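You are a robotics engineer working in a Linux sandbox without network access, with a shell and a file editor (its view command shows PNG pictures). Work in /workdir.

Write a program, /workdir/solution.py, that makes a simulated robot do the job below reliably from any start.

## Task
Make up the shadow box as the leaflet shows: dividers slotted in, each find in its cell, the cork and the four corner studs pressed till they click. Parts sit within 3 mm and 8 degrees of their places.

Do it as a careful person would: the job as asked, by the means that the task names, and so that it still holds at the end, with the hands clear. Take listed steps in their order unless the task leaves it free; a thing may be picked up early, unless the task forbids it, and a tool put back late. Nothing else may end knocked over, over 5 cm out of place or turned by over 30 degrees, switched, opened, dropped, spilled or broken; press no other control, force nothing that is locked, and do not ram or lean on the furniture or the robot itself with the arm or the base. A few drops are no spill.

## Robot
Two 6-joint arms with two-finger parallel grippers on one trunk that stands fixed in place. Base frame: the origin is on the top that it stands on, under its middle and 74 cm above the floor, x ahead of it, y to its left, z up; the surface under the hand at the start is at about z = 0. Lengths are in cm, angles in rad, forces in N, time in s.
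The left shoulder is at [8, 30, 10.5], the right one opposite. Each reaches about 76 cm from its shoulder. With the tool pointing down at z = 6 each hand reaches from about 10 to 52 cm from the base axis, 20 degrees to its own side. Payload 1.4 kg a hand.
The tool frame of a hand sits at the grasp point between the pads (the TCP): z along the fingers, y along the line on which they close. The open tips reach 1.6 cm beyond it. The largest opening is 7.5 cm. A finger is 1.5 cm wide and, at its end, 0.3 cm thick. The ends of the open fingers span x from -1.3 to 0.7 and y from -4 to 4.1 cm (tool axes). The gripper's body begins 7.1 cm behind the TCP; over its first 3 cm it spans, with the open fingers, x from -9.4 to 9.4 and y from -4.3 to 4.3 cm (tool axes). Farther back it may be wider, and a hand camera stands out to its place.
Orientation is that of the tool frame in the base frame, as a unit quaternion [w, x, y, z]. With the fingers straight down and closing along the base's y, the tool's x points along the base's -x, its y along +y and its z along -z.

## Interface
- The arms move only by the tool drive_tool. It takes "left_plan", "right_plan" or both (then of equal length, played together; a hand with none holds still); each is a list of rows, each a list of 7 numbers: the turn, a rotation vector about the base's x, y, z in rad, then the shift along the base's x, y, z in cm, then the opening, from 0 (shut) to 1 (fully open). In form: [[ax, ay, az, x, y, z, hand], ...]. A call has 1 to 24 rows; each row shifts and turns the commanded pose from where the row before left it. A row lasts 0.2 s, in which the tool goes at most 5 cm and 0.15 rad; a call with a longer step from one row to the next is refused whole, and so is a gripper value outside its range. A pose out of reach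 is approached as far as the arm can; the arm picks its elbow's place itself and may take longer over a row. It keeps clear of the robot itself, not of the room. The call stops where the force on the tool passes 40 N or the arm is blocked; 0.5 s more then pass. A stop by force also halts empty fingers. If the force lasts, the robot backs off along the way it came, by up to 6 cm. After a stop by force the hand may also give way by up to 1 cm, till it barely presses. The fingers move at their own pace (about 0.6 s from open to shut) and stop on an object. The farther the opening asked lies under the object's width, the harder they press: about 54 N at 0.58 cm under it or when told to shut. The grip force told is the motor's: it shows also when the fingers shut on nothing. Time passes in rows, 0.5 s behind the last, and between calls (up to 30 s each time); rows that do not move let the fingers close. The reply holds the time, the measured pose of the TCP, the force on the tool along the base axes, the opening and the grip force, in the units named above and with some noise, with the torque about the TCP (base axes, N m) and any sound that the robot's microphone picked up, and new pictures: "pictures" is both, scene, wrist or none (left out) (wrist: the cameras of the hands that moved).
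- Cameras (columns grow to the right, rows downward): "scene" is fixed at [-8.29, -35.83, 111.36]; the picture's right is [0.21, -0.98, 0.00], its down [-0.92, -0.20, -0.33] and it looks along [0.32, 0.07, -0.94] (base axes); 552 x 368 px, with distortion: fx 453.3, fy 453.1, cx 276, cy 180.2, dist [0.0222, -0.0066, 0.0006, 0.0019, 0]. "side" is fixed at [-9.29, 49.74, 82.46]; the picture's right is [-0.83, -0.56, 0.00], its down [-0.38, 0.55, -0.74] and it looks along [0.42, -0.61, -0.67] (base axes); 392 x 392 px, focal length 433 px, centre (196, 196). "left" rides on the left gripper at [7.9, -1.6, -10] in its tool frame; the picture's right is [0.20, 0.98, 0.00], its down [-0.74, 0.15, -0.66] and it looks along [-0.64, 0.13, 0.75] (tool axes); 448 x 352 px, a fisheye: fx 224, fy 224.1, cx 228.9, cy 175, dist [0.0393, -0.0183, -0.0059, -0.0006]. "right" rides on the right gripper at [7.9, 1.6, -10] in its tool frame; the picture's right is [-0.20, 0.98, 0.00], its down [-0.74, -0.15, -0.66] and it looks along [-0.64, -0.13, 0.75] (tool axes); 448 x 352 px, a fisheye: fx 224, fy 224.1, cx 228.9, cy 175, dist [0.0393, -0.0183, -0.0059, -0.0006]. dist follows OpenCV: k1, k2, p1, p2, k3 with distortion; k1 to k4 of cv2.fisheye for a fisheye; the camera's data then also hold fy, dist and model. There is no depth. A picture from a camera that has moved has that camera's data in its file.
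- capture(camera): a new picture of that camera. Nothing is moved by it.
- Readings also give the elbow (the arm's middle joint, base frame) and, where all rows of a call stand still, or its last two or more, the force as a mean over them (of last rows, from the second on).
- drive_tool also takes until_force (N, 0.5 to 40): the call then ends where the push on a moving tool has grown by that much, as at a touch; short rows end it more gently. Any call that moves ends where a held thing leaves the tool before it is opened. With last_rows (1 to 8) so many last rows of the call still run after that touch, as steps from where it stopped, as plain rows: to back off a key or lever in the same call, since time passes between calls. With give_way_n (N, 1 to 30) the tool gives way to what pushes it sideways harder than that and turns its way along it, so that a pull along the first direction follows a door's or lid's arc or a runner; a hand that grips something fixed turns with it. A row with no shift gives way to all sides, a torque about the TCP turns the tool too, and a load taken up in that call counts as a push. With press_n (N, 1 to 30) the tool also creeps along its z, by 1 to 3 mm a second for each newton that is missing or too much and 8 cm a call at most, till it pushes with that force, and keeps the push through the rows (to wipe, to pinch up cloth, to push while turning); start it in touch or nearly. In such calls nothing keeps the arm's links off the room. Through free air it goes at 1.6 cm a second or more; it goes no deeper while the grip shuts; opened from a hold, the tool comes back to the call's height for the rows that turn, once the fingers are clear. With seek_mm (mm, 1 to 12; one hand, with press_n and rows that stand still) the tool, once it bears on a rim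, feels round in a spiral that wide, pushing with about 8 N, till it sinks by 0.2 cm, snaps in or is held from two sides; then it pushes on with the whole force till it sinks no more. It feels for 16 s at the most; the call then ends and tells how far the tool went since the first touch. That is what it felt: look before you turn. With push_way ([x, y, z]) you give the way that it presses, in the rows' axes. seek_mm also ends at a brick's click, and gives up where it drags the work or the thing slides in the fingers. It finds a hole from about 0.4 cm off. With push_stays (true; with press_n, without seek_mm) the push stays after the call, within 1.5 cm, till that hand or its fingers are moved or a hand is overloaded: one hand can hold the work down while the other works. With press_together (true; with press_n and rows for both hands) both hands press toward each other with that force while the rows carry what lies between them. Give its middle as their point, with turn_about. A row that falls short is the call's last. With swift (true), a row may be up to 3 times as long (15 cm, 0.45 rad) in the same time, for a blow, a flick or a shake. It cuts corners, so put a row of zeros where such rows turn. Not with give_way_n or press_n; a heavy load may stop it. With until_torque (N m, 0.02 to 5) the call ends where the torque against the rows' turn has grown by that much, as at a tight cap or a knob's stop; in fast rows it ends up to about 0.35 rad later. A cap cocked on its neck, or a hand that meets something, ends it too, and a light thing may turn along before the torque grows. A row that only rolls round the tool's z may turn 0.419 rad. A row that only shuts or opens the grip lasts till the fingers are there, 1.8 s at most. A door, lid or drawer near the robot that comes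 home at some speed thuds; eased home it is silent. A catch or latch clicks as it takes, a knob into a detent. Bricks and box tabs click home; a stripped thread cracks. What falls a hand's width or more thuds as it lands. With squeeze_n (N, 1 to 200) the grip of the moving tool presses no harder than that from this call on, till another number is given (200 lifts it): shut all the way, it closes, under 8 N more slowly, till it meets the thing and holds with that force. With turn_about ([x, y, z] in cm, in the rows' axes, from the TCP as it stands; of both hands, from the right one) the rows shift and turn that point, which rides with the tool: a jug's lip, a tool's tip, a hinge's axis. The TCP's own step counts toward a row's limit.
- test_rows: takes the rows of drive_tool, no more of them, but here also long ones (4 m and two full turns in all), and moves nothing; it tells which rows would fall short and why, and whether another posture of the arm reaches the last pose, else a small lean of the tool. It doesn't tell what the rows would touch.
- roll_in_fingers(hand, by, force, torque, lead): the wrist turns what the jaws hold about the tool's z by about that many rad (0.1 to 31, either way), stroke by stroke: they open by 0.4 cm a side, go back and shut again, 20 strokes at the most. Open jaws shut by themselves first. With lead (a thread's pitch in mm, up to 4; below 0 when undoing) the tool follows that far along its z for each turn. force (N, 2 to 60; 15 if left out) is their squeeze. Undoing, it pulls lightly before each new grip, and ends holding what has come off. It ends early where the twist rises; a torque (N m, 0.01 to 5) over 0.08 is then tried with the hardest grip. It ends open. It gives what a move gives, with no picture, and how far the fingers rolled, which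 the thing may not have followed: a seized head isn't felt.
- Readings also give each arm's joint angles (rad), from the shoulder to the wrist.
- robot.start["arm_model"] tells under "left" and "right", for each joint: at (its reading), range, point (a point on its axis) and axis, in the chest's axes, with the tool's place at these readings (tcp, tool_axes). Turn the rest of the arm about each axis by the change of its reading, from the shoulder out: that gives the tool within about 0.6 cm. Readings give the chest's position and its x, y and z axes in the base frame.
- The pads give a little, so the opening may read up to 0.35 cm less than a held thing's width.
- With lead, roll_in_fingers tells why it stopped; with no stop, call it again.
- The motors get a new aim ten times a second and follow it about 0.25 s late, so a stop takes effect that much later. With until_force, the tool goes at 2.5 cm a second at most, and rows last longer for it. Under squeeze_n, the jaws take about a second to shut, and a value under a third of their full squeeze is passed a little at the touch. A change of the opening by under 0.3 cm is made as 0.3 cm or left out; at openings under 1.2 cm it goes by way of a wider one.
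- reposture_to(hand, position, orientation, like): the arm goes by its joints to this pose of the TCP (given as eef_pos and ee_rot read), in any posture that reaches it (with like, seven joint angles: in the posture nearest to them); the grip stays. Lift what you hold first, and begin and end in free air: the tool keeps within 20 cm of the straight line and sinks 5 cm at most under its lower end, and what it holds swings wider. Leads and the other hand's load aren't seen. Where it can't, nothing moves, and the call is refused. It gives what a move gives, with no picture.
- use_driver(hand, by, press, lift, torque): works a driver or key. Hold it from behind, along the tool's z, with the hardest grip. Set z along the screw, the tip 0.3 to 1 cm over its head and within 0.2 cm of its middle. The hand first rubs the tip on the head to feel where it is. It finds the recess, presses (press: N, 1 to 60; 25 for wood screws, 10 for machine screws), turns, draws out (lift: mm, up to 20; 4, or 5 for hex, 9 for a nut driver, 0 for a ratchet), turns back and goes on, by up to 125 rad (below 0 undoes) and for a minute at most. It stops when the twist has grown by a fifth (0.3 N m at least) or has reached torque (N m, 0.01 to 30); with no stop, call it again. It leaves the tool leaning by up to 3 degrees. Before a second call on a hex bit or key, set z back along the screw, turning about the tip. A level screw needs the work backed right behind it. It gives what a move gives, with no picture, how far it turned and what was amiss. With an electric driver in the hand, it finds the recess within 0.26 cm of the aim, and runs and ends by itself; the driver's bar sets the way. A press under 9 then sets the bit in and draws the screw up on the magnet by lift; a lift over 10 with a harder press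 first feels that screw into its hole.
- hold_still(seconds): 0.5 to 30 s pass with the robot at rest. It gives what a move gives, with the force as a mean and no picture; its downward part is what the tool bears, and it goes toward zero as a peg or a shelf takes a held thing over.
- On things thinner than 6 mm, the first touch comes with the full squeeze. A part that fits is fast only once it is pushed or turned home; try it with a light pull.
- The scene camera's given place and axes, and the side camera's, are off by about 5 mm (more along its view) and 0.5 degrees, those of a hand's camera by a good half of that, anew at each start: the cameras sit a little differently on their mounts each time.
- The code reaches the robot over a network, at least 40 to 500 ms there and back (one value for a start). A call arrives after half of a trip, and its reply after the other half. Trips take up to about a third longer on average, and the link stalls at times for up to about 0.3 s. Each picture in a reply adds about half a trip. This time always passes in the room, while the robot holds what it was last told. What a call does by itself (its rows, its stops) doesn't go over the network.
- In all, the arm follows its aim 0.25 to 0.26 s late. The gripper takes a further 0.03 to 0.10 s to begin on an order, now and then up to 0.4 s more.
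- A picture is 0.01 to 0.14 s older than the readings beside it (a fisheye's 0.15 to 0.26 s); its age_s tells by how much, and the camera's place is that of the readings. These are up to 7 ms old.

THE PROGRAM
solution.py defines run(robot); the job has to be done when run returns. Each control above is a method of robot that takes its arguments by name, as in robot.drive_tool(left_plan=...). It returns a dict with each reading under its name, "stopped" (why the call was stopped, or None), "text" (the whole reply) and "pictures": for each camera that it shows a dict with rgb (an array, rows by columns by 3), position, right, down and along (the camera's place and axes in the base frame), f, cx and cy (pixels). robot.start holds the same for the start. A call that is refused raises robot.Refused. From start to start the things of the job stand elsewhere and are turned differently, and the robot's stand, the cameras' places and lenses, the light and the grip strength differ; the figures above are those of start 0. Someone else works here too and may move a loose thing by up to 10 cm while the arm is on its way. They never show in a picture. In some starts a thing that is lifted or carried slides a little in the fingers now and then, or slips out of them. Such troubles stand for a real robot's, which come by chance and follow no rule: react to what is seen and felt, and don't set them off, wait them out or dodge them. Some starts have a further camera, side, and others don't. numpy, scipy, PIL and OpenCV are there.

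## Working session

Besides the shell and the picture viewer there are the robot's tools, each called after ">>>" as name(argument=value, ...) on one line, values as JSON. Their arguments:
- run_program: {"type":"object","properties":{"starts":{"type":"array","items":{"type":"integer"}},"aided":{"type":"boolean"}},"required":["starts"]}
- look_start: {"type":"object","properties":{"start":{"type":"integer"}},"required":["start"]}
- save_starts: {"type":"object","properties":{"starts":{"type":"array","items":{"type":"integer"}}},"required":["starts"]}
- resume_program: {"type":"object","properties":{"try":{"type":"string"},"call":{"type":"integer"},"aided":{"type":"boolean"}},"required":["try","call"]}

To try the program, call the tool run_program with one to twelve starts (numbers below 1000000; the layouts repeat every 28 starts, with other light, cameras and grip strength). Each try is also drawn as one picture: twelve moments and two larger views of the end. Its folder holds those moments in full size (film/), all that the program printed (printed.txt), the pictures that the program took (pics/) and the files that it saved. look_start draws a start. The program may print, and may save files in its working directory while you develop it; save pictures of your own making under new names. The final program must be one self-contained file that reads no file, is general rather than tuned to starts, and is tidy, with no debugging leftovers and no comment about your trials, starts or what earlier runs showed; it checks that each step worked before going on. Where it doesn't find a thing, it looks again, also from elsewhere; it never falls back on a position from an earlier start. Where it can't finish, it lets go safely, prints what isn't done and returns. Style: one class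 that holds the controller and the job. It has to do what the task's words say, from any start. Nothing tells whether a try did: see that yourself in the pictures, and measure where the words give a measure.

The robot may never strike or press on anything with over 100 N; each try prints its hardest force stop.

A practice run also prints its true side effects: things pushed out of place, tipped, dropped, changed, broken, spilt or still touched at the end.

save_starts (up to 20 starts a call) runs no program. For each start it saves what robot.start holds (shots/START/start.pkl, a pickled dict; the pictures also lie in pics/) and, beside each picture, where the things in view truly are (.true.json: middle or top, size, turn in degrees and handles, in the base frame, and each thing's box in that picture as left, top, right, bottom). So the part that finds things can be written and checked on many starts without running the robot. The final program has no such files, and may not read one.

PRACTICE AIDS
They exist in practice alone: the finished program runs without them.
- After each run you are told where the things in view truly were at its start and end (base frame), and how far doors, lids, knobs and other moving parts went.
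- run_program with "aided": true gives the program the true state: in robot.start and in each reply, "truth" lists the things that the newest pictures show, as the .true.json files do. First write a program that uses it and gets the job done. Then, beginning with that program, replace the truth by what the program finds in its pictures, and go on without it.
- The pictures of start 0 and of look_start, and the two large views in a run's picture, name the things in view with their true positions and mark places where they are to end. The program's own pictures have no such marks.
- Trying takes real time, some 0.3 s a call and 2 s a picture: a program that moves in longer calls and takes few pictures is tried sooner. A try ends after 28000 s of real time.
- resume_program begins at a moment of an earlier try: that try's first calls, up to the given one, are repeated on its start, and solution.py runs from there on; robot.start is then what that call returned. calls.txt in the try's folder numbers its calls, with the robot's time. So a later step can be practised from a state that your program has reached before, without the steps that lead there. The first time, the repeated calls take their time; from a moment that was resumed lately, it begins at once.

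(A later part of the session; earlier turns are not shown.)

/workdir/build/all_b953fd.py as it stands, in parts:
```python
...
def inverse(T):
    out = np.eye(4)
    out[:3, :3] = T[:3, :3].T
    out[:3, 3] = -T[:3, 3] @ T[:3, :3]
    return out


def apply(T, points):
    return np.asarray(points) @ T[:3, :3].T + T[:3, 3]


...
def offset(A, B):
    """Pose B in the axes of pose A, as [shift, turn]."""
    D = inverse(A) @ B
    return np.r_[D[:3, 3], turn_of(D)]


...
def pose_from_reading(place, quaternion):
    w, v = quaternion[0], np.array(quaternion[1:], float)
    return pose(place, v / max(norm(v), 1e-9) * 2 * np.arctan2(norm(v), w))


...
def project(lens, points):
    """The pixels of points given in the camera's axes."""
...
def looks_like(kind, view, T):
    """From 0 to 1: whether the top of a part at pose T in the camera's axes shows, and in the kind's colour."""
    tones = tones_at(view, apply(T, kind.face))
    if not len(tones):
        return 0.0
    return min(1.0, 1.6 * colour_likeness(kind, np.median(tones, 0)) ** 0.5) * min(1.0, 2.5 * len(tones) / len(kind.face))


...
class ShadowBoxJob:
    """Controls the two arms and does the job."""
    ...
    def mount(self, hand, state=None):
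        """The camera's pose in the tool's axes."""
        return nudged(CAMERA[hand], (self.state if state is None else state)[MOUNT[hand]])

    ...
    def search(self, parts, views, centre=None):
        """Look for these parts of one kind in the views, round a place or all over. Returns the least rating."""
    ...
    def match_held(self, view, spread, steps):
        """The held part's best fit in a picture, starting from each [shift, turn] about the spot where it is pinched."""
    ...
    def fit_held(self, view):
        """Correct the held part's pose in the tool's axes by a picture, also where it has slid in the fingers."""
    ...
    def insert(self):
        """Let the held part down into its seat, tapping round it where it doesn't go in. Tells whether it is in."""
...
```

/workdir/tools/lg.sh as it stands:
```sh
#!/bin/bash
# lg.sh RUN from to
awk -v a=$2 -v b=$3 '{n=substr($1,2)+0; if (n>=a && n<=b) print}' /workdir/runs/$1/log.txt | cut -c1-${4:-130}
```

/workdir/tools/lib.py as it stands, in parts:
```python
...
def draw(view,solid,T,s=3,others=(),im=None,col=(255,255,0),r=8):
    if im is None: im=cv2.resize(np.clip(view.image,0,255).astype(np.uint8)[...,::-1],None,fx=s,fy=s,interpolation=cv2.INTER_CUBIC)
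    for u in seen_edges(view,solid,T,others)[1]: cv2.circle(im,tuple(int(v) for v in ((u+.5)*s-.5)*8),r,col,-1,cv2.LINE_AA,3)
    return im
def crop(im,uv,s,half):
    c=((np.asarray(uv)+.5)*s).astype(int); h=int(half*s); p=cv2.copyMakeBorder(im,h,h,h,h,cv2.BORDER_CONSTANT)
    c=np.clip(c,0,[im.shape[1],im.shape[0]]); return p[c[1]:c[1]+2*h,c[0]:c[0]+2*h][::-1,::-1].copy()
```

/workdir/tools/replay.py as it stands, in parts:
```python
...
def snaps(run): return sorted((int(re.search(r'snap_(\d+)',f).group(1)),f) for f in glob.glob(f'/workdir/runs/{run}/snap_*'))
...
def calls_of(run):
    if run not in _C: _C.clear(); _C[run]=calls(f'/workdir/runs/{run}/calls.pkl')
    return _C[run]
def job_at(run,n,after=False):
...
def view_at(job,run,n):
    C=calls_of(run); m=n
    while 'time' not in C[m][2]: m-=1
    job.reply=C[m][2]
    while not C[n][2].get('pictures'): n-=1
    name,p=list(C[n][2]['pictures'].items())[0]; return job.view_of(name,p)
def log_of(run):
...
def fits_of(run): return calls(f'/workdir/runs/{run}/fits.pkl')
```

```bash
cd /workdir && cat src/p_pick.py
```

```text
    # ---- picking up

    def hover(self, hand, stance, grip=None):
        """Go above a stance and take a picture; None where the arm doesn't get there."""
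        self.park(OTHER[hand])
        view = self.look_from(hand, self.angles_for(hand, shifted(stance.low, stance.lift)), grip, stance.ends[:1])
        if view is None and (self.held is None or self.holding()):
            self.shun(hand, stance, UNREACHABLE)
        return view

    def shun(self, hand, stance, price):
        """Make a stance that didn't work, and those like it, dearer."""
        self.shunned.append((hand, stance.ends[0], price))

    def approach(self, parts):
        """Plan the next move for one of these parts and go above it. Returns the plan with a picture, or None."""
        for _ in range(10):
            plan = self.plan_for(parts)
            if plan is None:
                break
            plan.view = self.hover(plan.hand, plan.pick, plan.pick.opening)
            if plan.view:
                return plan
        return None

    def sight(self, part, view):
        """Check in a near view that a part and its neighbours stand where they were seen. Tells whether the part does."""
        seen = False
        for each in self.parts:
            if each.pose is not None and norm(each.pose[:2, 3] - part.pose[:2, 3]) < (7 if each.kind.radius < 3 else 0.1):
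                found = self.measure(each, view, each.pose, 2.0, np.pi if each.kind.radius < 3 else 0.08)
                twins = [other.pose for other in self.parts if other.kind is each.kind and other is not each and other.pose is not None]
                if found.rating > FOUND and all(norm(twin[:2, 3] - found.place[:2, 3]) > 1 for twin in twins):
                    each.pose = levelled(found.place, found.place[2, 3] if each.kind.racked else each.pose[2, 3])
                    seen |= each is part
        return seen

    def feel_table(self, hand, T):
        """Let the fingers or what they hold down on the table, expected at tool pose T. Returns how much higher it lies, or None."""
        if not self.settle(hand, raised(T, 1.1), 0.3):
            return None
        for depth in (0.55, 1.0, 1.45):
            moved = self.glide(hand, raised(T, -depth), step=0.5, still=1, picture=True)
            height = self.tool(hand)[2, 3] - T[2, 3]
            if height + depth > 0.3 or not moved:
                return height if moved or height < 0.3 else None
        return None

    def rise(self, hand, lead=(0, 0), **options):
        """Go up, and aside by lead, till the fingers and what they hold are clear of what lies on the table."""
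        T, height = shifted(self.tool(hand), (*lead, 0)), CARRY_HEIGHT
        lowest = (T @ self.held.pose)[2, 3] if self.held else apply(T, TIP_CORNERS)[:, 2].min()
        while lowest < height and joint_margin(self.angles_for(hand, raised(T, height - lowest))) < 0.01:
            T = shifted(T, np.r_[SHOULDER[hand][:2] - T[:2, 3], 0] * 0.01)
            height -= 0.05
        options = {"step": 1.6, **options}
        if lowest >= height or self.glide(hand, raised(T, height - lowest), **options):
            return True
        away = T[:2, 3] - min([(0, 0), *[SHOULDER[side][:2] for side in HANDS]], key=lambda foot: norm(T[:2, 3] - foot))
        return not self.reply["stopped"] and self.glide(hand, shifted(T, (*away * 2.5 / norm(away), height - lowest)), **options)

    def pick_up(self, plan):
        """From above the plan's part, take it in the fingers and lift it. Tells whether it is held."""
        hand, part, kind, planned = plan.hand, plan.part, plan.part.kind, plan.part.pose
        if not self.sight(part, plan.view):
            self.shun(hand, plan.pick, 1)
            self.look_again(part, plan.view)
            return False
        where = part.pose = min((part.pose @ spin for spin in kind.spins), key=lambda T: abs(offset(planned, T)[5]))
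        if self.gap_to_things(apply(where @ plan.grip, finger_cloud(plan.pick.opening)), part).min() < 0.1 - 0.1 * self.in_box(where) \
                or (abs(offset(planned, where)) > (1.5, 1.5, 1, 1, 1, 0.2)).any():
            return False
        where = self.straddle(plan, where)
        if where is not None and self.settle(hand, where @ plan.grip, 0.1, upright=1) and self.close_on(plan, where):
            part.pose = None
            self.rise(hand, plan.pick.lift[:2], step=0.9 if kind.racked else 1.6, still=1, picture=True)
            if self.holding():
                self.fit_held(self.look(hand))
            return self.holding()
        self.shun(hand, plan.pick, 2)
        self.drive(hand, grip=plan.pick.opening)
        self.rise(hand, plan.pick.lift[:2])
        return False

    def straddle(self, plan, where):
        """Bring the open fingers down beside a part seen at this pose. Returns its pose as felt and seen there, or None."""
        hand, part, kind = plan.hand, plan.part, plan.part.kind
        by_touch = not kind.racked and not self.in_box(where)
        if by_touch:
            height = self.feel_table(hand, raised(where @ plan.grip, -kind.band[0]))
            if height is None:
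                return None
            sight = plan.view.camera[:3, 3] - where[:3, 3]
            where = shifted(where, height * sight / sight[2])
        elif not self.settle(hand, raised(where @ plan.grip, 0.3), 0.15):
            return None
        found = self.measure(part, self.look(hand), where, 0.6 + 0.4 * by_touch, 0.05, 0.02 if by_touch else 0.1)
        if found.rating > GLIMPSED:
            where = levelled(found.place, (where if by_touch else found.place)[2, 3])
        between = abs(offset(self.tool(hand), where @ plan.grip)[1]) < (plan.pick.opening - plan.width) / 2 + 0.25
        return where if between and (found.rating > GLIMPSED or by_touch) else None

    def close_on(self, plan, where):
        """Shut the fingers on a part at this pose. Tells whether they hold something of its width."""
        hand, kind = plan.hand, plan.part.kind
        self.drive(hand, grip=0, still=2, squeeze_n=200 if kind.pressed or kind.racked else 25)
        ideal = inverse(plan.grip)
        shift = (inverse(self.tool(hand)) @ where)[:3, 3] - ideal[:3, 3]
        self.held = Record(part=plan.part, hand=hand, width=plan.width, pose=shifted(ideal, shift * (1, 0, 1)), doubt=0.0, taps=0)
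        self.clicked = None
        if not self.holding():
            self.held = None
        return self.held is not None

    def holding(self):
        width, opening = self.held.width, self.reply[self.held.hand + "_opening"]
        return max(0.1, width - 0.55) < opening < width + 0.3

    def lose(self):
        """Give up the part in the fingers, which has slipped out, and look for it below them."""
        hand, part = self.held.hand, self.held.part
        part.pose, self.held = levelled(self.tool(hand) @ self.held.pose), None
        self.rise(hand)
        self.drive(hand, grip=FULL_OPENING, still=2, squeeze_n=200, picture=True)
        self.look_again(part, self.look(hand))

    def look_again(self, part, view):
        """Find a part that isn't where it was expected: in this view, then in new ones round that place."""
        expected = part.pose
        if self.search([part], [view], expected) < FOUND and not self.search([part], [view, *self.sweep(expected)], expected):
            self.mirages.append((part.kind, expected[:2, 3]))
            self.search([part], self.views)

    def look_everywhere(self):
        """Picture the table anew and look for all parts whose place isn't known."""
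        self.views = self.sweep() or self.views
        self.take_stock(self.views)
```

```bash
cd /workdir && bash tools/lg.sh 029_start132 504 530 120 | cut -d' ' -f1,3- | head -40
```

```text
#504  glide rise  err [-0.14 -0.07 -0.32] F [-0 0 -0] 
#504  box share 0.79 n 311 [0.02 -0.03 -0.08] [-7 -4 2]
#504 SEATED large cog rating 0.95 share 0.95 n 57 [0.04 0.07 0.02] [16 -6 14]
#504 PLAN small bead right lean 20  cost 1.3 w2.1/4.1 lead 0 gap 13.0 from [40 -33] to [19 -5] 
#506  measure small bead 0.94 [-0.11 0.11 -0.02 -0.00]
#507  settle True n 1 err [0.10 -0.14 0.18] 
#508  glide feel_table  err [-0.17 0.00 0.36] F [-1 0 5] 
#508  table -0.19
#510  settle True n 2 err [0.03 -0.04 -0.05] 
#511  close True 2.0 22.1 [-0.01 0.00 0.15]
#512  glide rise  err [-0.13 -0.00 -0.61] F [0 0 -1] 
#512  held merit 0.96 [0.01 0.00 -0.01] [-1 -8 -0]  
#512 pick True
#514  box share 0.88 n 252 [-0.04 -0.05 0.04] [-7 5 -2]
#514  held merit 0.45 0.60 [-0.04 -0.00 -0.63] [2 553 -0] SLID 
#515  settle True n 1 err [-0.20 -0.09 0.03] miss [0.19 -0.13 1.94] 3
#516  box share 0.69 n 119 [0.11 -0.01 -0.03] [-11 6 -6]
#516  box share 0.69 n 120 [0.11 -0.02 -0.03] [-12 6 -7]
#516  held merit 0.29 0.34 [0.00 0.00 0.00] [0 0 0] SLID miss [0.15 -0.28 1.99] 9
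#520  settle True n 4 err [0.14 0.03 -0.06] miss [-0.10 0.11 1.70] -9
#521  glide lower_to  err [0.55 0.85 0.82] F [1 2 2] miss [-1.06 -0.01 0.98] -0
#522  glide work_in 3 err [0.33 0.53 0.27] F [1 3 2] miss [-0.65 -0.02 0.47] 2
#523  glide work_in 3 err [0.24 0.61 0.73] F [1 0 7] miss [-0.68 -0.14 0.43] 4
#523 insert True miss [-0.68 -0.14 0.43] 4
#524  glide ease  err [0.21 0.12 0.10] F [0 0 2] 
#526  glide rise  err [-0.07 -0.24 -0.99] F [-0 1 -0] 
#526  box share 0.79 n 129 [0.28 -0.27 -0.00] [-14 4 7]
#526 UNSEEN small bead rating 0.17 share 0.33 n 15 [0.03 -0.05 -0.03] [-26 6 -0]
#528  box share 0.82 n 372 [0.11 -0.11 0.00] [-8 3 11]
#528 UNSEEN small bead rating 0.09 share 0.18 n 10 [0.04 0.24 0.01] [-3 1 -0]
#530  box share 0.77 n 282 [-0.12 0.03 0.08] [-4 4 11]
#530 UNSEEN small bead rating 0.17 share 0.34 n 17 [-0.01 -0.04 -0.00] [11 -8 -0]
```

```bash
cd /workdir && bash tools/lg.sh 029_start124 538 680 110 | cut -d' ' -f1,3- | grep -v "box share" | head -130
```

```text
#538  glide rise  err [0.13 -0.07 0.53] F [-2 1 -1] 
#538 SEATED corner stud rating 1.00 share 1.00 n 18 [0.05 -0.07 0.01] [-0 1 0]
#538 PLAN corner stud left lean 30  cost 2.7 w1.2/3.2 lead 0 gap 16.5 from [42 9] to [13 -20] 
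#540  measure corner stud 0.97 [-1.02 0.17 -0.10 -0.00]
#542  settle True n 2 err [0.20 0.09 0.24] 
#543  glide feel_table  err [-0.08 0.07 0.05] F [-1 2 2] 
#544  glide feel_table  err [-0.07 0.07 0.46] F [-1 1 5] 
#544  table -0.54
#547  settle True n 3 err [-0.12 -0.06 -0.01] 
#548  close True 1.15 54.4 [0.06 -0.03 0.13]
#549  glide rise  err [-0.16 0.26 -0.77] F [-3 0 -2] 
#549  held merit 0.98 0.99 [-0.14 -0.00 0.01] [4 7 -0] SLID 
#549 pick True
#551  held merit 0.73 [-0.00 0.01 -0.00] [-1 -1 0] SLID 
#556  settle True n 5 err [0.22 -0.60 0.58] miss [-0.21 -0.65 1.90] 8
#557  held merit 0.84 [0.05 0.00 -0.03] [0 0 0] SLID miss [-0.32 -0.52 1.93] 3
#562  settle False n 5 err [0.19 -0.75 0.60] miss [-0.32 -0.74 1.76] 1
#562 insert False miss [-0.32 -0.74 1.76] 1
#563  glide ease  err [-0.12 -0.66 0.42] F [-1 6 -2] 
#564  glide rise  err [-0.17 -0.62 0.29] F [-1 4 -1] 
#564   deliver -> False 
#564 SET_DOWN
#566  held merit 0.99 [-0.05 -0.00 0.03] [-0 -1 -0] SLID 
#568  settle True n 2 err [0.03 0.08 0.04] 
#569  glide feel_table  err [0.10 -0.30 0.58] F [-0 1 3] 
#569  table 0.03
#570  glide ease  err [-0.05 -0.09 0.05] F [1 -2 0] 
#572  glide rise  err [-0.07 0.15 -0.61] F [-1 1 -1] 
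#572   set_down -> True 
#572 PLAN corner stud right lean 10  cost 1.6 w1.2/3.2 lead 0 gap 1.6 from [11 -4] to [38 -24] 
#576  measure corner stud 1.00 [-0.78 0.77 0.03 -0.00]
#577  settle True n 1 err [-0.08 0.05 -0.13] 
#578  glide feel_table  err [-0.01 -0.06 0.86] F [0 1 8] 
#578  table 0.31
#581  settle True n 3 err [-0.07 0.04 -0.08] 
#582  close True 1.18 55.0 [0.02 -0.02 0.07]
#583  glide rise  err [-0.00 -0.27 -0.30] F [0 0 -1] 
#583  held merit 0.99 [-0.13 -0.01 0.02] [0 0 0]  
#583 pick True
#585  held merit 0.92 [0.01 -0.00 -0.00] [-0 -0 -0]  
#586  settle True n 1 err [0.05 0.12 0.12] miss [-0.10 -0.08 1.13] -3
#587  held merit 0.92 [0.03 0.00 -0.00] [-0 -0 0]  miss [-0.08 -0.10 1.15] -2
#589  settle True n 2 err [0.08 0.05 0.09] miss [-0.10 -0.01 0.95] -3
#590  glide lower_to  err [0.06 -0.07 0.21] F [-2 -0 3] miss [-0.03 0.07 0.02] 3
#591  glide press 6 err [-0.01 0.01 0.22] F [0 1 10] miss [-0.03 0.04 -0.06] 4
#592 drive True None ['heard: snap']
#592  glide press 12 err [-0.07 0.02 0.06] F [-1 1 15] miss [0.02 -0.00 -0.22] 2
#593  glide press 1 err [-0.06 0.05 0.19] F [-1 -0 4] miss [-0.01 -0.02 -0.08] 4
#594   fasten -> True True
#594 insert True miss [-0.08 0.02 -0.01] 4
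#595  glide ease  err [-0.00 -0.06 -0.13] F [0 0 1] 
#597  glide rise  err [-0.07 -0.08 -0.65] F [-1 0 -0] 
#597 SEATED corner stud rating 0.89 share 0.89 n 16 [0.01 0.00 0.00] [-0 1 0]
#597 PLAN corner stud left lean 20  cost 3.5 w1.2/3.2 lead 0 gap 17.0 from [52 9] to [13 -20] 
#601  measure corner stud 1.00 [0.55 -0.50 -0.04 0.00]
#603  settle True n 2 err [0.06 0.06 -0.24] 
#604  glide feel_table  err [0.08 -0.06 0.46] F [0 -1 1] 
#604  table -0.09
#606  settle True n 2 err [0.02 0.11 -0.04] 
#607  close False 0.0 42.7 
#609  glide rise  err [0.01 0.23 -0.24] F [-5 2 -3] 
#609 pick False
#609 PLAN corner stud left lean 30  cost 4.0 w1.2/3.2 lead 0 gap 19.1 from [53 9] to [13 -20] 
#611  measure corner stud 0.97 [0.33 0.53 -0.11 -0.00]
#613  settle True n 2 err [-0.05 0.04 0.11] 
#614  glide feel_table  err [0.01 0.08 0.01] F [-0 -1 1] 
#615  glide feel_table  err [-0.03 0.08 0.29] F [2 -1 5] 
#616  glide feel_table  err [-0.02 0.08 0.74] F [-1 0 4] 
#616  table -0.71
#617  settle True n 1 err [0.02 -0.07 0.02] 
#618  close True 1.18 55.0 [0.00 -0.00 -0.02]
#619  glide rise  err [-0.06 0.25 -1.14] F [-5 1 -2] 
#619  held merit 0.79 [-0.10 0.00 0.05] [-1 -0 -0]  
#619 pick True
#621  held merit 0.75 [0.02 0.00 -0.01] [-1 -0 -0]  
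#623  settle True n 2 err [-0.05 0.17 -0.30] miss [0.12 0.15 0.70] 0
#624  held merit 0.81 [-0.02 0.00 0.01] [-1 -0 0]  miss [-0.04 0.34 0.68] -4
#626  settle True n 2 err [-0.00 -0.00 -0.03] miss [0.01 0.01 0.83] -7
#627  glide lower_to  err [-0.05 -0.02 0.69] F [-0 -1 2] miss [-0.06 0.02 0.50] 3
#627  BLOCKED excess -0.06 miss [-0.06 0.02 0.50] 3
#628  held merit 0.87 [-0.01 0.00 0.01] [-1 -0 0]  miss [-0.07 -0.00 0.54] 3
#629  settle True n 1 err [0.02 0.03 -0.00] miss [0.02 -0.01 0.86] 1
#630  glide lower_to  err [0.04 -0.17 0.70] F [0 0 2] miss [-0.13 -0.15 0.52] 1
#631  WIGGLE insert miss [-0.19 -0.22 0.54] -1
#631  BLOCKED excess -0.02 miss [-0.19 -0.22 0.54] -1
#632  held merit 0.75 [0.01 -0.00 -0.01] [-1 -0 0]  miss [-0.13 -0.30 0.54] 4
#633  settle True n 1 err [-0.04 0.03 0.07] miss [0.07 0.05 0.93] -1
#634  glide lower_to  err [0.04 -0.06 0.73] F [1 -2 2] miss [0.03 -0.08 0.55] 0
#635  WIGGLE insert miss [-0.19 -0.31 0.52] 2
#635  BLOCKED excess -0.04 miss [-0.19 -0.31 0.52] 2
#636  held merit 0.80 [-0.02 0.00 0.01] [-1 -0 0]  miss [-0.25 -0.26 0.53] -1
#639  settle True n 3 err [0.00 0.11 -0.13] miss [0.02 0.07 0.73] -2
#640  glide lower_to  err [0.06 0.07 0.73] F [0 -3 4] miss [0.01 -0.01 0.54] 2
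#641  WIGGLE insert miss [-0.10 -0.29 0.54] 1
#641  BLOCKED excess -0.02 miss [-0.10 -0.29 0.54] 1
#642  held merit 0.87 [0.02 -0.00 -0.01] [-1 -0 -0]  miss [-0.13 -0.26 0.53] 1
#644  settle True n 2 err [-0.04 -0.05 0.06] miss [-0.07 0.07 0.92] -2
#645  glide lower_to  err [0.09 -0.04 0.72] F [1 -2 3] miss [-0.00 -0.04 0.54] 1
#646  WIGGLE insert miss [-0.14 -0.21 0.52] -2
#646  BLOCKED excess -0.04 miss [-0.14 -0.21 0.52] -2
#647  held merit 0.75 [-0.01 -0.00 0.00] [-1 -0 0]  miss [-0.08 -0.30 0.53] -1
#650  settle True n 3 err [0.06 0.06 -0.02] miss [0.08 -0.09 0.84] 5
#651  glide lower_to  err [0.08 0.02 0.74] F [-2 1 1] miss [0.07 -0.13 0.55] 1
#652  WIGGLE insert miss [-0.19 -0.37 0.55] -2
#652  BLOCKED excess -0.01 miss [-0.19 -0.37 0.55] -2
#653  held merit 0.75 [-0.01 0.00 0.00] [-1 -0 -0]  miss [-0.17 -0.37 0.53] -1
#655  settle True n 2 err [-0.01 0.03 0.02] miss [0.16 0.03 0.88] -5
#656  glide lower_to  err [0.04 -0.01 0.72] F [1 -2 3] miss [0.13 -0.04 0.53] -3
#657  WIGGLE insert miss [-0.04 -0.30 0.54] -1
#658  glide press 6 err [0.06 0.11 0.14] F [-0 2 5] miss [0.08 -0.28 0.38] -2
#659  glide press 12 err [0.20 0.28 -0.02] F [1 -2 12] miss [0.31 -0.29 0.21] 2
#660  glide press 18 err [0.16 0.42 -0.18] F [-1 -0 17] miss [0.41 -0.17 0.06] -0
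#661  glide press 21.5 err [0.19 0.63 -0.47] F [1 -3 20] miss [0.60 -0.07 -0.23] -0
#662  glide press 25 err [0.17 0.65 -0.56] F [1 -2 24] miss [0.61 -0.04 -0.33] 2
#663  glide press 29 err [0.27 1.09 -1.71] F [0 -2 25] miss [1.08 0.17 -1.49] 5
#664  glide press 1 err [0.07 0.36 -0.38] F [-0 1 -1] miss [0.29 -0.12 -0.14] -3
#665  held merit 0.64 [-0.19 0.00 0.11] [0 0 -0]  miss [0.14 -0.19 -0.13] -1
#666  settle True n 1 err [-0.07 0.03 0.04] miss [-0.18 0.07 0.91] -0
#667  glide lower_to  err [0.09 -0.08 0.68] F [0 0 0] miss [-0.17 -0.14 0.50] 1
#668  WIGGLE insert miss [-0.01 -0.41 0.13] -1
#669  glide press 6 err [0.06 0.44 -0.09] F [-0 1 5] miss [0.41 -0.18 -0.27] -2
#670  glide press 12 err [0.17 0.57 -0.23] F [0 -3 13] miss [0.58 -0.19 -0.41] -1
#671  glide press 18 err [0.16 0.75 -0.42] F [0 -2 19] miss [0.74 -0.07 -0.61] -2
#672  glide press 21.5 err [0.14 0.93 -0.65] F [0 -0 20] miss [0.89 0.06 -0.84] -2
#673  glide press 25 err [0.17 1.01 -0.75] F [0 -2 24] miss [0.97 0.09 -0.94] -2
#674  glide press 29 err [0.20 1.15 -1.30] F [1 -2 26] miss [1.13 0.16 -1.50] -4
#675  glide press 1 err [0.06 0.23 0.08] F [-2 3 -0] miss [0.21 -0.29 -0.09] -4
#676  held merit 0.66 [-0.03 0.00 0.02] [-0 0 0]  miss [0.06 -0.21 -0.09] -6
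#680  settle True n 3 err [-0.07 -0.06 0.08] miss [-0.27 -0.30 0.42] -6
```

```bash
cd /workdir && NOBOX=1 python tools/show.py 029_start132 4 200 4 512 514 516 526
```

```text
(no output)
```

View /workdir/v/a.png

```text
read_image /workdir/v/a.png failed: ret.returncode=1, ret.stderr=b'convert: the picture is 6400x1600 pixels; each side may be at most 4096\n'
```

```bash
cd /workdir && NOBOX=1 python tools/show.py 029_start132 4 48 4 512 514 516 526
```

```text
(no output)
```

View /workdir/v/a.png

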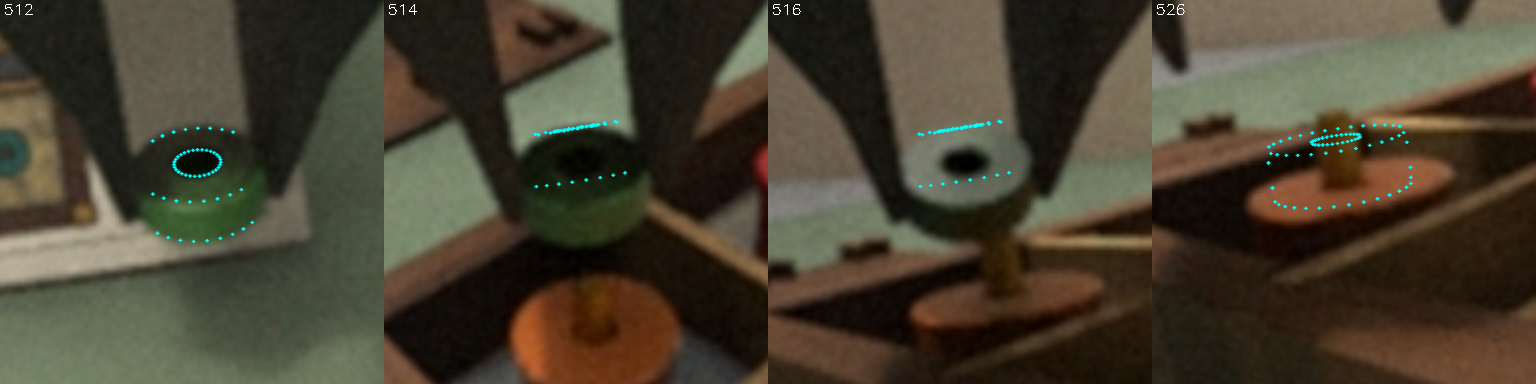

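```bash
cd /workdir && cat tools/heldtest.py; cat tools/replay.py; sed -n 90,128p src/f_search.py; sed -n 41,146p src/d_vision.py
```

```text
# heldtest.py RUN... : refit the held part in the first pictures after each pick
from replay import *
import collections
from multiprocessing import Pool
def one(run):
    out=[];L=log_of(run);job=None
    for i,(n,s,kind,hand) in enumerate(L):
        if s.startswith('close True'):
            job=job_at(run,n+1); job.held.width=getattr(job.held,'width',kind.holds[0][0]); k=0; p0=job.held.pose.copy()
        if s.startswith('held merit') and job and k<3:
            k+=1; v=view_at(job,run,n); b=job.held.pose.copy(); t=time.process_time(); ms=[]; job.match_held=lambda *a:(lambda r:(ms.append(r.merit),r)[1])(ShadowBoxJob.match_held(job,*a)); job.fit_held(v); m=max(ms); t=time.process_time()-t; im=None
            if m<.5 or (job.held.doubt and norm(b[:3,3]-job.held.pose[:3,3])>.15):
                eye=inverse(job.mount(job.held.hand)); v.clear[:]=255; s_=4
                im=draw(v,kind.solid,eye@p0,s_,col=(0,0,255),r=6); draw(v,kind.solid,eye@job.held.pose,s_,im=im,r=8); im=crop(im,project(v.lens,apply(eye,(0,0,1.4))),s_,35); cv2.putText(im,'%s %d %.2f'%(run[9:],n,m),(3,14),0,.5,(255,255,255),1)
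            out.append((kind.name,run,n,m,t,np.r_[job.held.pose[:3,3]-p0[:3,3],turn_of(job.held.pose@inverse(p0))],job.held.doubt,im))
    return out
if __name__=='__main__':
    runs=[os.path.basename(d) for p in sys.argv[1:] for d in sorted(glob.glob(f'/workdir/runs/{p}*'))]
    R=sum(Pool(2).map(one,runs),[]); pickle.dump(R,open('/tmp/held.pkl','wb'))
    for k in KINDS:
        r=[x for x in R if x[0]==k.name]
        if r: m=np.array([x[3] for x in r]); o=np.array([x[5] for x in r]); print('%-14s n %3d merit med %.2f min %.2f <.5: %d slid %d cpu %.1f'%(k.name,len(r),np.median(m),m.min(),(m<.5).sum(),sum(x[6]>0 for x in r),max(x[4] for x in r)),'rms',np.sqrt((o**2).mean(0))[[0,1,2,5]].round(2))
    ims=[]
    for x in R:
        if x[7] is not None: print(x[0][:9],x[1][9:],x[2],round(x[3],2),x[6],x[5][[0,2,4]].round(2)); ims.append(x[7])
    ims=ims[:24]
    while len(ims)%6: ims.append(ims[0]*0)
    cv2.imwrite('/workdir/v/a.png',np.vstack([np.hstack(ims[i:i+6]) for i in range(0,len(ims),6)]))
# helpers to look at recorded runs with the job's state from the snapshots
from dev import *
import glob,re
def snaps(run): return sorted((int(re.search(r'snap_(\d+)',f).group(1)),f) for f in glob.glob(f'/workdir/runs/{run}/snap_*'))
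_C={}
def calls_of(run):
    if run not in _C: _C.clear(); _C[run]=calls(f'/workdir/runs/{run}/calls.pkl')
    return _C[run]
def job_at(run,n,after=False):
    C=calls_of(run); S=snaps(run); f=([f for m,f in S if m>=n] or [S[-1][1]])[0] if after else [f for m,f in S if m<n][-1]
    job=ShadowBoxJob(Record(start=C[0][2])); d=pickle.load(open(f,'rb')); job.__dict__.update(d)
    for p in job.parts:
        k=[k for k in KINDS if k.name==p.kind.name][0]
        if p.seat is not None: p.seat=min(k.goals,key=lambda g:norm(g[:2,3]-p.seat[:2,3]))
        p.kind=k
    if job.held and isinstance(job.held.part,int): job.held.part=job.parts[job.held.part]
    return job
def view_at(job,run,n):
    C=calls_of(run); m=n
    while 'time' not in C[m][2]: m-=1
    job.reply=C[m][2]
    while not C[n][2].get('pictures'): n-=1
    name,p=list(C[n][2]['pictures'].items())[0]; return job.view_of(name,p)
def log_of(run):
    out=[]; kind=hand=None
    for l in open(f'/workdir/runs/{run}/log.txt'):
        m=re.match(r'#(\d+) t\d+ +(.*)',l)
        if not m: continue
        p=re.match(r'PLAN (.*) (left|right) lean',m.group(2))
        if p: kind=[k for k in KINDS if k.name==p.group(1)][0]; hand=p.group(2)
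        out.append((int(m.group(1)),m.group(2),kind,hand))
    return out
def fits_of(run): return calls(f'/workdir/runs/{run}/fits.pkl')
    return best_matches(layers, np.arange(0, 180, 3) * DEG, allowed)[0]


def colour_likeness(kind, tones):
    """From 0 to 1: how like the kind's colour these are, which glare pales and shade strengthens."""
    scale = (0.12, 0.04) + 0.07 * abs(kind.colours.mean(0))
    pale, strong = kind.colours / scale
    seen, way = tones[..., :LIGHT] / scale - pale, strong - pale
    miss = seen - np.clip(seen @ way / (way @ way), 0, 1)[..., None] * way
    return np.exp(-0.5 * (miss ** 2).sum(-1))


def tones_at(view, points):
    """The colours of those points, given in the camera's axes, that the picture shows."""
    pixels = project(view.lens, points)[None]
    return sample(view.tones, pixels)[0, sample(view.clear, pixels)[0] > 200]


def looks_like(kind, view, T):
    """From 0 to 1: whether the top of a part at pose T in the camera's axes shows, and in the kind's colour."""
    tones = tones_at(view, apply(T, kind.face))
    if not len(tones):
        return 0.0
    return min(1.0, 1.6 * colour_likeness(kind, np.median(tones, 0)) ** 0.5) * min(1.0, 2.5 * len(tones) / len(kind.face))


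def stands_on_table(kind, view, T, others):
    """From 0 to 1: whether the table shows round a part at pose T in the camera's axes."""
    points = apply(T, np.c_[kind.around, np.zeros(len(kind.around))])
    for solid, where in [(kind.solid, T), *others]:
        back = inverse(where)
        points = points[~hides(solid, back[:3, 3], apply(back, points), 0.2)]
    tones, top = (tones_at(view, some) if len(some) else some for some in (points, apply(T, kind.face)))
    if not (len(tones) and len(top)):
        return 0.8
    lighter = np.clip((np.median(top[:, LIGHT]) - np.median(tones[:, LIGHT]) + 0.3) / 0.4, 0.3, 1) if kind.bright else 1
    return lighter * min(1.0, 0.3 + 1.2 * np.mean(tones[:, GREEN] > 0.085) * np.mean(abs(tones[:, WARMTH]) < 0.35))


def edge_strength(image, pixels, normals, reach, drawn):
    """Steps along the normals, and how strong an edge, or a light stroke, lies at each of them."""
    steps = np.arange(-reach - 2, reach + 2.01, 0.5)
    across = pixels[:, None] + normals[:, None] * steps[:, None]
    along = (normals[:, ::-1] * (-1, 1))[:, None] * 0.8
    colour = sum(cv2.remap(image, (across + side * along).astype(np.float32), None, cv2.INTER_CUBIC,
                           borderMode=cv2.BORDER_REPLICATE) for side in (-1, 0, 1)) / 3
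    if drawn:
        change = np.maximum(gaussian_filter1d(colour, 1.5, axis=1) - gaussian_filter1d(colour, 3.0, axis=1), 0) * 2
    else:
        change = gaussian_filter1d(colour, 1.0 if reach < 4 else 2.0, axis=1, order=1) * 2
    return steps, norm(change, axis=2) / (colour.mean((1, 2))[:, None] + 40)


def seen_edges(view, solid, T, others=()):
    """The edge points of the model at pose T in the camera's axes that show, their pixels and their normals."""
    eye = inverse(T)[:3, 3]
    edges = edges_of(solid, eye)
    edges = edges[~hides(solid, eye, edges[:, :3])]
    points = apply(T, edges[:, :3])
    pixels = project(view.lens, points)
    tangents = (project(view.lens, points + 0.01 * edges[:, 3:] @ T[:3, :3].T) - pixels) * 100
    length = norm(tangents, axis=1)
    keep = (length * norm(points, axis=1) > 0.25 * view.lens[0]) & (sample(view.clear, pixels[None])[0] > 200)
    for other, where in [*others, *[(thing, T @ seat) for thing, seat in solid.contents]]:
        back = inverse(where)
        keep &= ~hides(other, back[:3, 3], apply(back, points), 0.12)
    return edges[keep, :3], pixels[keep], (tangents[:, ::-1] * (1, -1) / (length[:, None] + 1e-9))[keep]


def match_edges(view, pixels, normals, reach, drawn=False):
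    """For each edge point: how far along its normal the picture's edge lies, and how much that counts."""
    steps, strength = edge_strength(view.image, pixels, normals, reach, drawn)
    before, here, after = strength[:, :-2], strength[:, 1:-1], strength[:, 2:]
    steps = steps[1:-1]
    merit = ((here >= before) & (here > after) & (abs(steps) <= reach)) * here ** 0.7 * np.exp(-0.5 * (steps / reach) ** 2)
    best = np.arange(len(pixels)), merit.argmax(1)
    fraction = 0.25 * (before[best] - after[best]) / np.minimum(before[best] - 2 * here[best] + after[best], -1e-9)
    weight = np.minimum(1, here[best] / 0.15) * (merit[best] > 0) * (here[best] > 0.035)
    return steps[best[1]] + np.clip(fraction, -0.25, 0.25), weight


def edge_jacobian(lens, T, points, normals):
    """How the points move along their normals with a [shift, turn] of the model."""
    moved = project(lens, apply(T, points[None] + np.r_[np.zeros((1, 3)), np.eye(3) * 1e-3][:, None]))
    slope = ((moved[1:] - moved[0]) * normals).sum(2).T * 1e3
    return np.c_[slope, np.cross(points, slope)]


def fit(view, solid, expected, spread, reaches, start=None, others=()):
    """Fit the model's pose in the camera's axes to the picture's edges.

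    It is expected with the given spread (standard deviations or a covariance of [shift, turn]). Returns the
    pose, the information that the picture holds on it, and the share of its edge points that were found.
    """
    T = expected if start is None else start
    prior = np.diag(np.array(spread, float) ** -2) if np.ndim(spread) == 1 else np.linalg.inv(spread)
    result = Record(pose=T, information=np.zeros((6, 6)), share=0.0, count=0)
    for reach in reaches:
        points, pixels, normals = seen_edges(view, solid, T, others)
        if len(points) < 8:
            break
        misses, weight = match_edges(view, pixels, normals, reach, solid.drawn)
        J = edge_jacobian(view.lens, T, points, normals)
        scale, step = max(0.35, reach / 4), np.zeros(6)
        for turn in range(5):
            robust = weight ** 2 / (1 + ((misses - J @ step) / (scale if turn else 3 * scale)) ** 2) / (2 * scale) ** 2
            information = J.T @ (J * robust[:, None])
            step = np.linalg.solve(information + prior, J.T @ (robust * misses) - prior @ offset(expected, T))
        T = nudged(T, step)
        found = (abs(misses - J @ step) < 0.7) * np.minimum(1, 2 * weight)
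        result = Record(pose=T, information=information, share=found.mean(), count=found.sum())
    return result


def edge_field(view, drawn):
    """The direction of edges, or of light strokes, as (cos, sin) of twice its angle; it fades where they are weak."""
    smooth = np.log(cv2.GaussianBlur(view.image, (0, 0), 0.8) + 20)
    if drawn:
        xx, xy, yy = (cv2.Sobel(smooth.mean(2), -1, *order) / -4 for order in ((2, 0), (1, 1), (0, 2)))
        scale = (xx + yy > 0) / (np.hypot(xx - yy, 2 * xy) + 0.08)
    else:
        dx, dy = cv2.Sobel(smooth, -1, 1, 0) / 8, cv2.Sobel(smooth, -1, 0, 1) / 8
        xx, xy, yy = (dx * dx).sum(2), (dx * dy).sum(2), (dy * dy).sum(2)
        scale = 1 / (xx + yy + 0.006)
    return (np.dstack([xx - yy, 2 * xy]) * (scale * (view.clear > 200))[..., None]).astype(np.float32)


def scan(view, solid, T, reach, turns=(0,), spacing=0.3, others=()):
    """Poses of the model, shifted in its plane by up to reach and turned, that suit the edges; the best first."""
    field = cv2.GaussianBlur(edge_field(view, solid.drawn), (0, 0), 0.25 * spacing * view.lens[0] / norm(T[:3, 3]))
    steps = np.arange(-round(reach / spacing), round(reach / spacing) + 1) * spacing
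    shifts = np.stack(np.meshgrid(steps, steps, [0]), -1).reshape(-1, 3)
    found = []
    for turn in turns:
        points, _, normals = seen_edges(view, solid, T @ flat_pose(0, 0, turn), others)
        if len(points) >= 8:
            some = np.linspace(0, len(points) - 1, min(250, len(points))).astype(int)
            pixels = project(view.lens, apply(T, apply(flat_pose(0, 0, turn), points[some]) + shifts[:, None]))
            x, y = normals[some].T
            score = (sample(field, pixels) * np.c_[x * x - y * y, 2 * x * y]).sum(2).mean(1).reshape(len(steps), -1)
            peaks = np.flatnonzero(score >= cv2.dilate(score, np.ones((3, 3), np.uint8)))
            found += [(score.flat[peak], T @ flat_pose(*shifts[peak, :2], turn)) for peak in peaks]
    return [where for _, where in sorted(found, key=lambda pair: -pair[0])]
```

```bash
cd /workdir && cat > /tmp/w/slid.py <<'E'
import glob,re
for r in sorted(glob.glob('/workdir/runs/02[3-9]_*')):
    try: L=open(r+'/log.txt').read().split('\n')
    except: continue
    k=None
    for l in L:
        if 'PLAN' in l: k=' '.join(l.split()[3:5])
        m=re.search(r'held merit ([\d.\- ]+) \[(.*?)\] \[(.*?)\] (SLID)?',l)
        if m:
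            me=[float(x) for x in m[1].split()]; d=[float(x) for x in m[2].split()]; a=[float(x) for x in m[3].split()]
            if len(me)>1 and (max(map(abs,d))>.2 or max(map(abs,a))>40): print(r[-12:],l.split()[0],k[:12],me,d,[int(x) for x in a],m[4] or '')
E
python /tmp/w/slid.py
```

```text
026_start108 #405 small cog [0.44, 0.5] [0.21, -0.01, 0.0] [0, 0, 18] 
026_start111 #57 long divider [0.61, 0.74] [0.44, -0.03, -0.25] [2, -48, 5] SLID
/026_start86 #178 teal spool [0.72, 0.79] [-0.43, 0.01, 0.18] [4, -22, 0] SLID
/026_start86 #198 red spool [0.75, 0.8] [-0.24, -0.0, 0.21] [16, 25, 0] SLID
/026_start86 #289 small bead [0.71, 0.84] [-0.34, -0.02, -0.11] [-51, -30, 0] SLID
/026_start88 #84 short divide [0.52, 0.69] [0.51, -0.02, -0.16] [2, 96, -8] SLID
/026_start88 #111 short divide [0.41, 0.66] [-1.0, 0.01, -0.19] [-6, 60, -5] SLID
/026_start89 #341 small cog [0.72, 0.8] [-0.52, 0.0, -0.05] [17, -41, -52] SLID
/026_start93 #164 bottle left [0.42, 0.64] [-0.79, 0.0, 0.02] [-145, -250, 0] SLID
/026_start93 #173 bottle left [0.52, 0.71] [0.86, -0.02, 0.09] [133, 235, 0] SLID
/026_start96 #56 long divider [0.64, 0.8] [0.62, -0.0, -0.35] [1, -34, 2] SLID
029_start112 #54 long divider [0.52, 0.85] [0.43, -0.02, 1.14] [1, 202, 2] SLID
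029_start112 #131 bottle right [0.52, 0.68] [-0.97, 0.01, -0.17] [114, -69, 0] SLID
029_start112 #135 bottle right [0.58, 0.63] [-0.21, -0.02, 0.01] [-5, 2, 0] SLID
029_start113 #210 red spool [0.64, 0.8] [0.13, 0.01, -0.07] [-30, -43, 0] SLID
029_start114 #214 red spool [0.59, 0.74] [-0.12, 0.0, 0.23] [20, 29, 0] SLID
029_start114 #535 corner stud [0.57, 0.98] [-0.09, -0.0, 0.21] [-58, 100, 0] SLID
029_start117 #163 bottle right [0.49, 0.64] [-0.29, -0.01, 0.25] [-2, -12, 0] SLID
029_start121 #148 bottle left [0.34, 0.6] [-0.2, -0.01, 0.07] [-161, -277, 0] SLID
029_start121 #150 bottle left [0.5, 0.73] [0.27, -0.01, -0.19] [149, 260, 0] SLID
029_start124 #63 long divider [0.72, 0.73] [-0.21, -0.02, 0.14] [8, 26, -7] SLID
029_start124 #123 short divide [0.52, 0.58] [0.29, -0.01, -0.05] [0, 0, 4] 
029_start124 #125 short divide [0.64, 0.74] [-0.63, -0.01, -0.05] [1, 37, -5] SLID
029_start124 #166 short divide [0.56, 0.81] [-0.5, -0.01, -0.2] [1, 106, -11] SLID
029_start132 #94 long divider [0.66, 0.78] [0.21, -0.03, 0.16] [-4, -18, -2] SLID
029_start132 #514 small bead [0.45, 0.6] [-0.04, -0.0, -0.63] [2, 553, 0] SLID
029_start139 #187 red spool [0.17, 0.75] [0.18, -0.04, 0.27] [-4, 22, 0] SLID
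029_start139 #315 thimble righ [0.47, 0.8] [0.4, 0.01, 0.01] [54, 211, 0] SLID
```

```bash
cd /workdir && cat > tools/slidtest.py <<'E'
# slidtest.py : pictures of the slide detections, with the pose before (red) and after (cyan)
from replay import *
EV=[('026_start86',178),('026_start86',289),('026_start89',341),('026_start93',164),('026_start93',173),('029_start112',54),('029_start112',131),('029_start113',210),('029_start114',214),('029_start114',535),('029_start117',163),('029_start121',148),('029_start121',150),('029_start132',514),('029_start139',187),('029_start139',315),('026_start108',405),('029_start124',549)]
ims=[]
for run,n in EV:
    job=job_at(run,n); F=[f for f in fits_of(run) if f[1]=='held']; i=[k for k,f in enumerate(F) if f[0]==n][0]
    v=view_at(job,run,n); kind=job.held.part.kind; after=F[i][4][0][1]
    closes=[m for m,f in snaps(run) if 'close' in f and m<n]
    before=F[i-1][4][0][1] if F[i-1][0]>closes[-1] else inverse(job.mount(job.held.hand))@job.held.pose
    job.held.pose=job.mount(job.held.hand)@before; R=[]
    job.match_held=lambda *a:(lambda r:(R.append(r),r)[1])(ShadowBoxJob.match_held(job,*a)); job.fit_held(v)
    print(run[4:],n,kind.name,' | '.join('share %.2f n %d looks %.2f shift %.2f'%(r.share,r.count,looks_like(kind,Record(tones=v.tones,lens=v.lens,clear=v.clear*0+255),r.pose),r.shift) for r in R),'tilt %.2f'%norm(offset(before,inverse(job.mount(job.held.hand))@job.held.pose)[3:5]))
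    v.clear[:]=255; s_=4; eye=inverse(job.mount(job.held.hand))
    im=draw(v,kind.solid,before,s_,col=(0,0,255),r=6); draw(v,kind.solid,eye@job.held.pose,s_,im=im,r=6); im=crop(im,project(v.lens,apply(eye,(0,0,1.4))),s_,36); cv2.putText(im,'%s %d'%(run[9:],n),(3,14),0,.5,(255,255,255),1); ims.append(im)
while len(ims)%6: ims.append(ims[0]*0)
cv2.imwrite('/workdir/v/a.png',np.vstack([np.hstack(ims[i:i+6]) for i in range(0,len(ims),6)]))
E
cd tools && python slidtest.py
```

```text
start86 178 teal spool share 0.74 n 64 looks 1.00 shift 0.28 | share 0.84 n 71 looks 1.00 shift 0.42 tilt 0.02
start86 289 small bead share 0.75 n 46 looks 1.00 shift 0.45 | share 0.87 n 53 looks 1.00 shift 0.34 tilt 0.06
start89 341 small cog share 0.77 n 30 looks 1.00 shift 0.53 | share 0.85 n 33 looks 1.00 shift 0.50 tilt 0.04
start93 164 bottle share 0.48 n 44 looks 0.96 shift 0.47 | share 0.68 n 55 looks 0.99 shift 0.33 tilt 0.28
start93 173 bottle share 0.50 n 40 looks 1.00 shift 0.01 | share 0.76 n 65 looks 1.00 shift 0.47 tilt 0.27
start112 54 long divider share 0.15 n 28 looks 0.19 shift 0.01 | share 0.15 n 29 looks 0.19 shift 0.05 tilt 0.00
start112 131 bottle share 0.54 n 47 looks 1.00 shift 0.20 | share 0.76 n 57 looks 1.00 shift 0.77 tilt 0.13
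start113 210 red spool share 0.67 n 55 looks 1.00 shift 0.23 | share 0.83 n 67 looks 1.00 shift 0.27 tilt 0.05
start114 214 red spool share 0.62 n 54 looks 0.95 shift 0.05 | share 0.80 n 69 looks 0.94 shift 0.34 tilt 0.01
start114 535 corner stud share 0.57 n 8 looks 1.00 shift 0.02 | share 1.00 n 13 looks 1.00 shift 0.24 tilt 0.11
start117 163 bottle share 0.50 n 43 looks 1.00 shift 0.15 | share 0.68 n 57 looks 1.00 shift 0.36 tilt 0.01
start121 148 bottle share 0.45 n 41 looks 0.74 shift 0.46 | share 0.62 n 54 looks 1.00 shift 0.32 tilt 0.00
start121 150 bottle share 0.50 n 43 looks 1.00 shift 0.01 | share 0.74 n 64 looks 1.00 shift 0.27 tilt 0.30
start132 514 small bead share 0.72 n 43 looks 0.41 shift 0.02 | share 0.76 n 41 looks 0.77 shift 0.53 tilt 0.01
start139 187 red spool share 0.45 n 39 looks 0.00 shift 0.25 | share 0.79 n 68 looks 1.00 shift 0.35 tilt 0.02
start139 315 thimble share 0.55 n 25 looks 1.00 shift 0.37 | share 0.83 n 34 looks 1.00 shift 0.31 tilt 0.22
start108 405 small cog share 0.46 n 18 looks 1.00 shift 0.21 | share 0.54 n 22 looks 1.00 shift 0.38 tilt 0.00
start124 549 corner stud share 1.00 n 15 looks 1.00 shift 0.24 | share 1.00 n 15 looks 1.00 shift 0.14 tilt 0.01
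```

View /workdir/v/a.png

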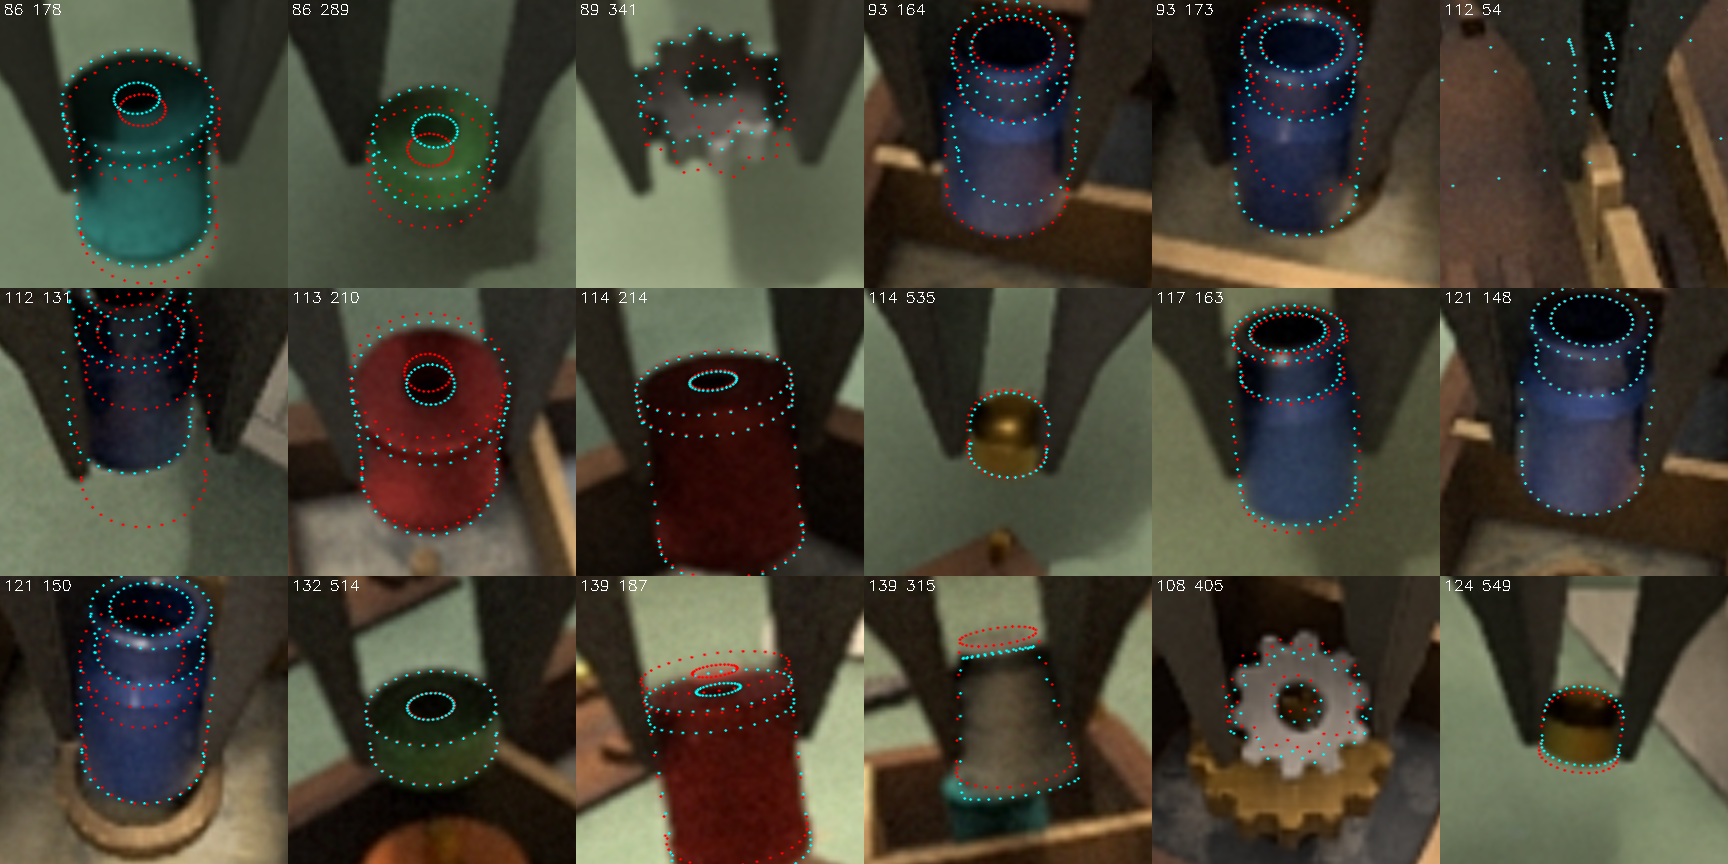

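```bash
cd /workdir && cat > /tmp/w/t5.py <<'E'
import sys; sys.path.insert(0,'/workdir/tools')
from replay import *
for run in [os.path.basename(d) for p in ('026','029') for d in sorted(glob.glob(f'/workdir/runs/{p}*'))]:
    L=log_of(run); C=calls_of(run); out='';T0=None
    for n,s,kind,hand in L:
        if s.startswith('PLAN') and out: print(run[9:],out[:230]); out=''
        if not(kind and kind.racked): continue
        if s.startswith('PLAN'): out=kind.name[:1]+' h'+re.search(r'hold (\S*)',s)[1]+' l'+re.search(r'lean (\S*)',s)[1]+':'
        m=re.search(r'miss \[(.*?)\]',s)
        if m and hand+'_eef_pos' in C[n][2]:
            x=[float(a) for a in m[1].split()]; T=pose_from_reading(C[n][2][hand+'_eef_pos'],C[n][2][hand+'_ee_rot'])
            if s.startswith('settle'): T0=T; first=True
            if s.startswith('glide lower_to'):
                if first or wig: out+=' (%.2f %+.2f %d)'%(x[2],offset(T0,T)[4]*kind.radius,C[n][2][hand+'_force'][2])
                first=False
            wig=s.startswith('WIGGLE')
            if wig: out+=' W'
            if s.startswith('BLOCKED'): out+=' B'
            if s.startswith('insert'): out+=' '+s.split()[1][0]+' %.2f %+.2f|'%(x[2],offset(T0,T)[4]*kind.radius)
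E
python /tmp/w/t5.py > /tmp/w/t5.txt; grep -c . /tmp/w/t5.txt; grep "W\|F" /tmp/w/t5.txt; echo; grep -v "W\|F" /tmp/w/t5.txt | grep " l h" | head -20
```

```text
0
Traceback (most recent call last):
  File "/tmp/w/t5.py", line 8, in <module>
    if s.startswith('PLAN'): out=kind.name[:1]+' h'+re.search(r'hold (\S*)',s)[1]+' l'+re.search(r'lean (\S*)',s)[1]+':'
                                                    ~~~~~~~~~~~~~~~~~~~~~~~~~~^^^
TypeError: 'NoneType' object is not subscriptable
```

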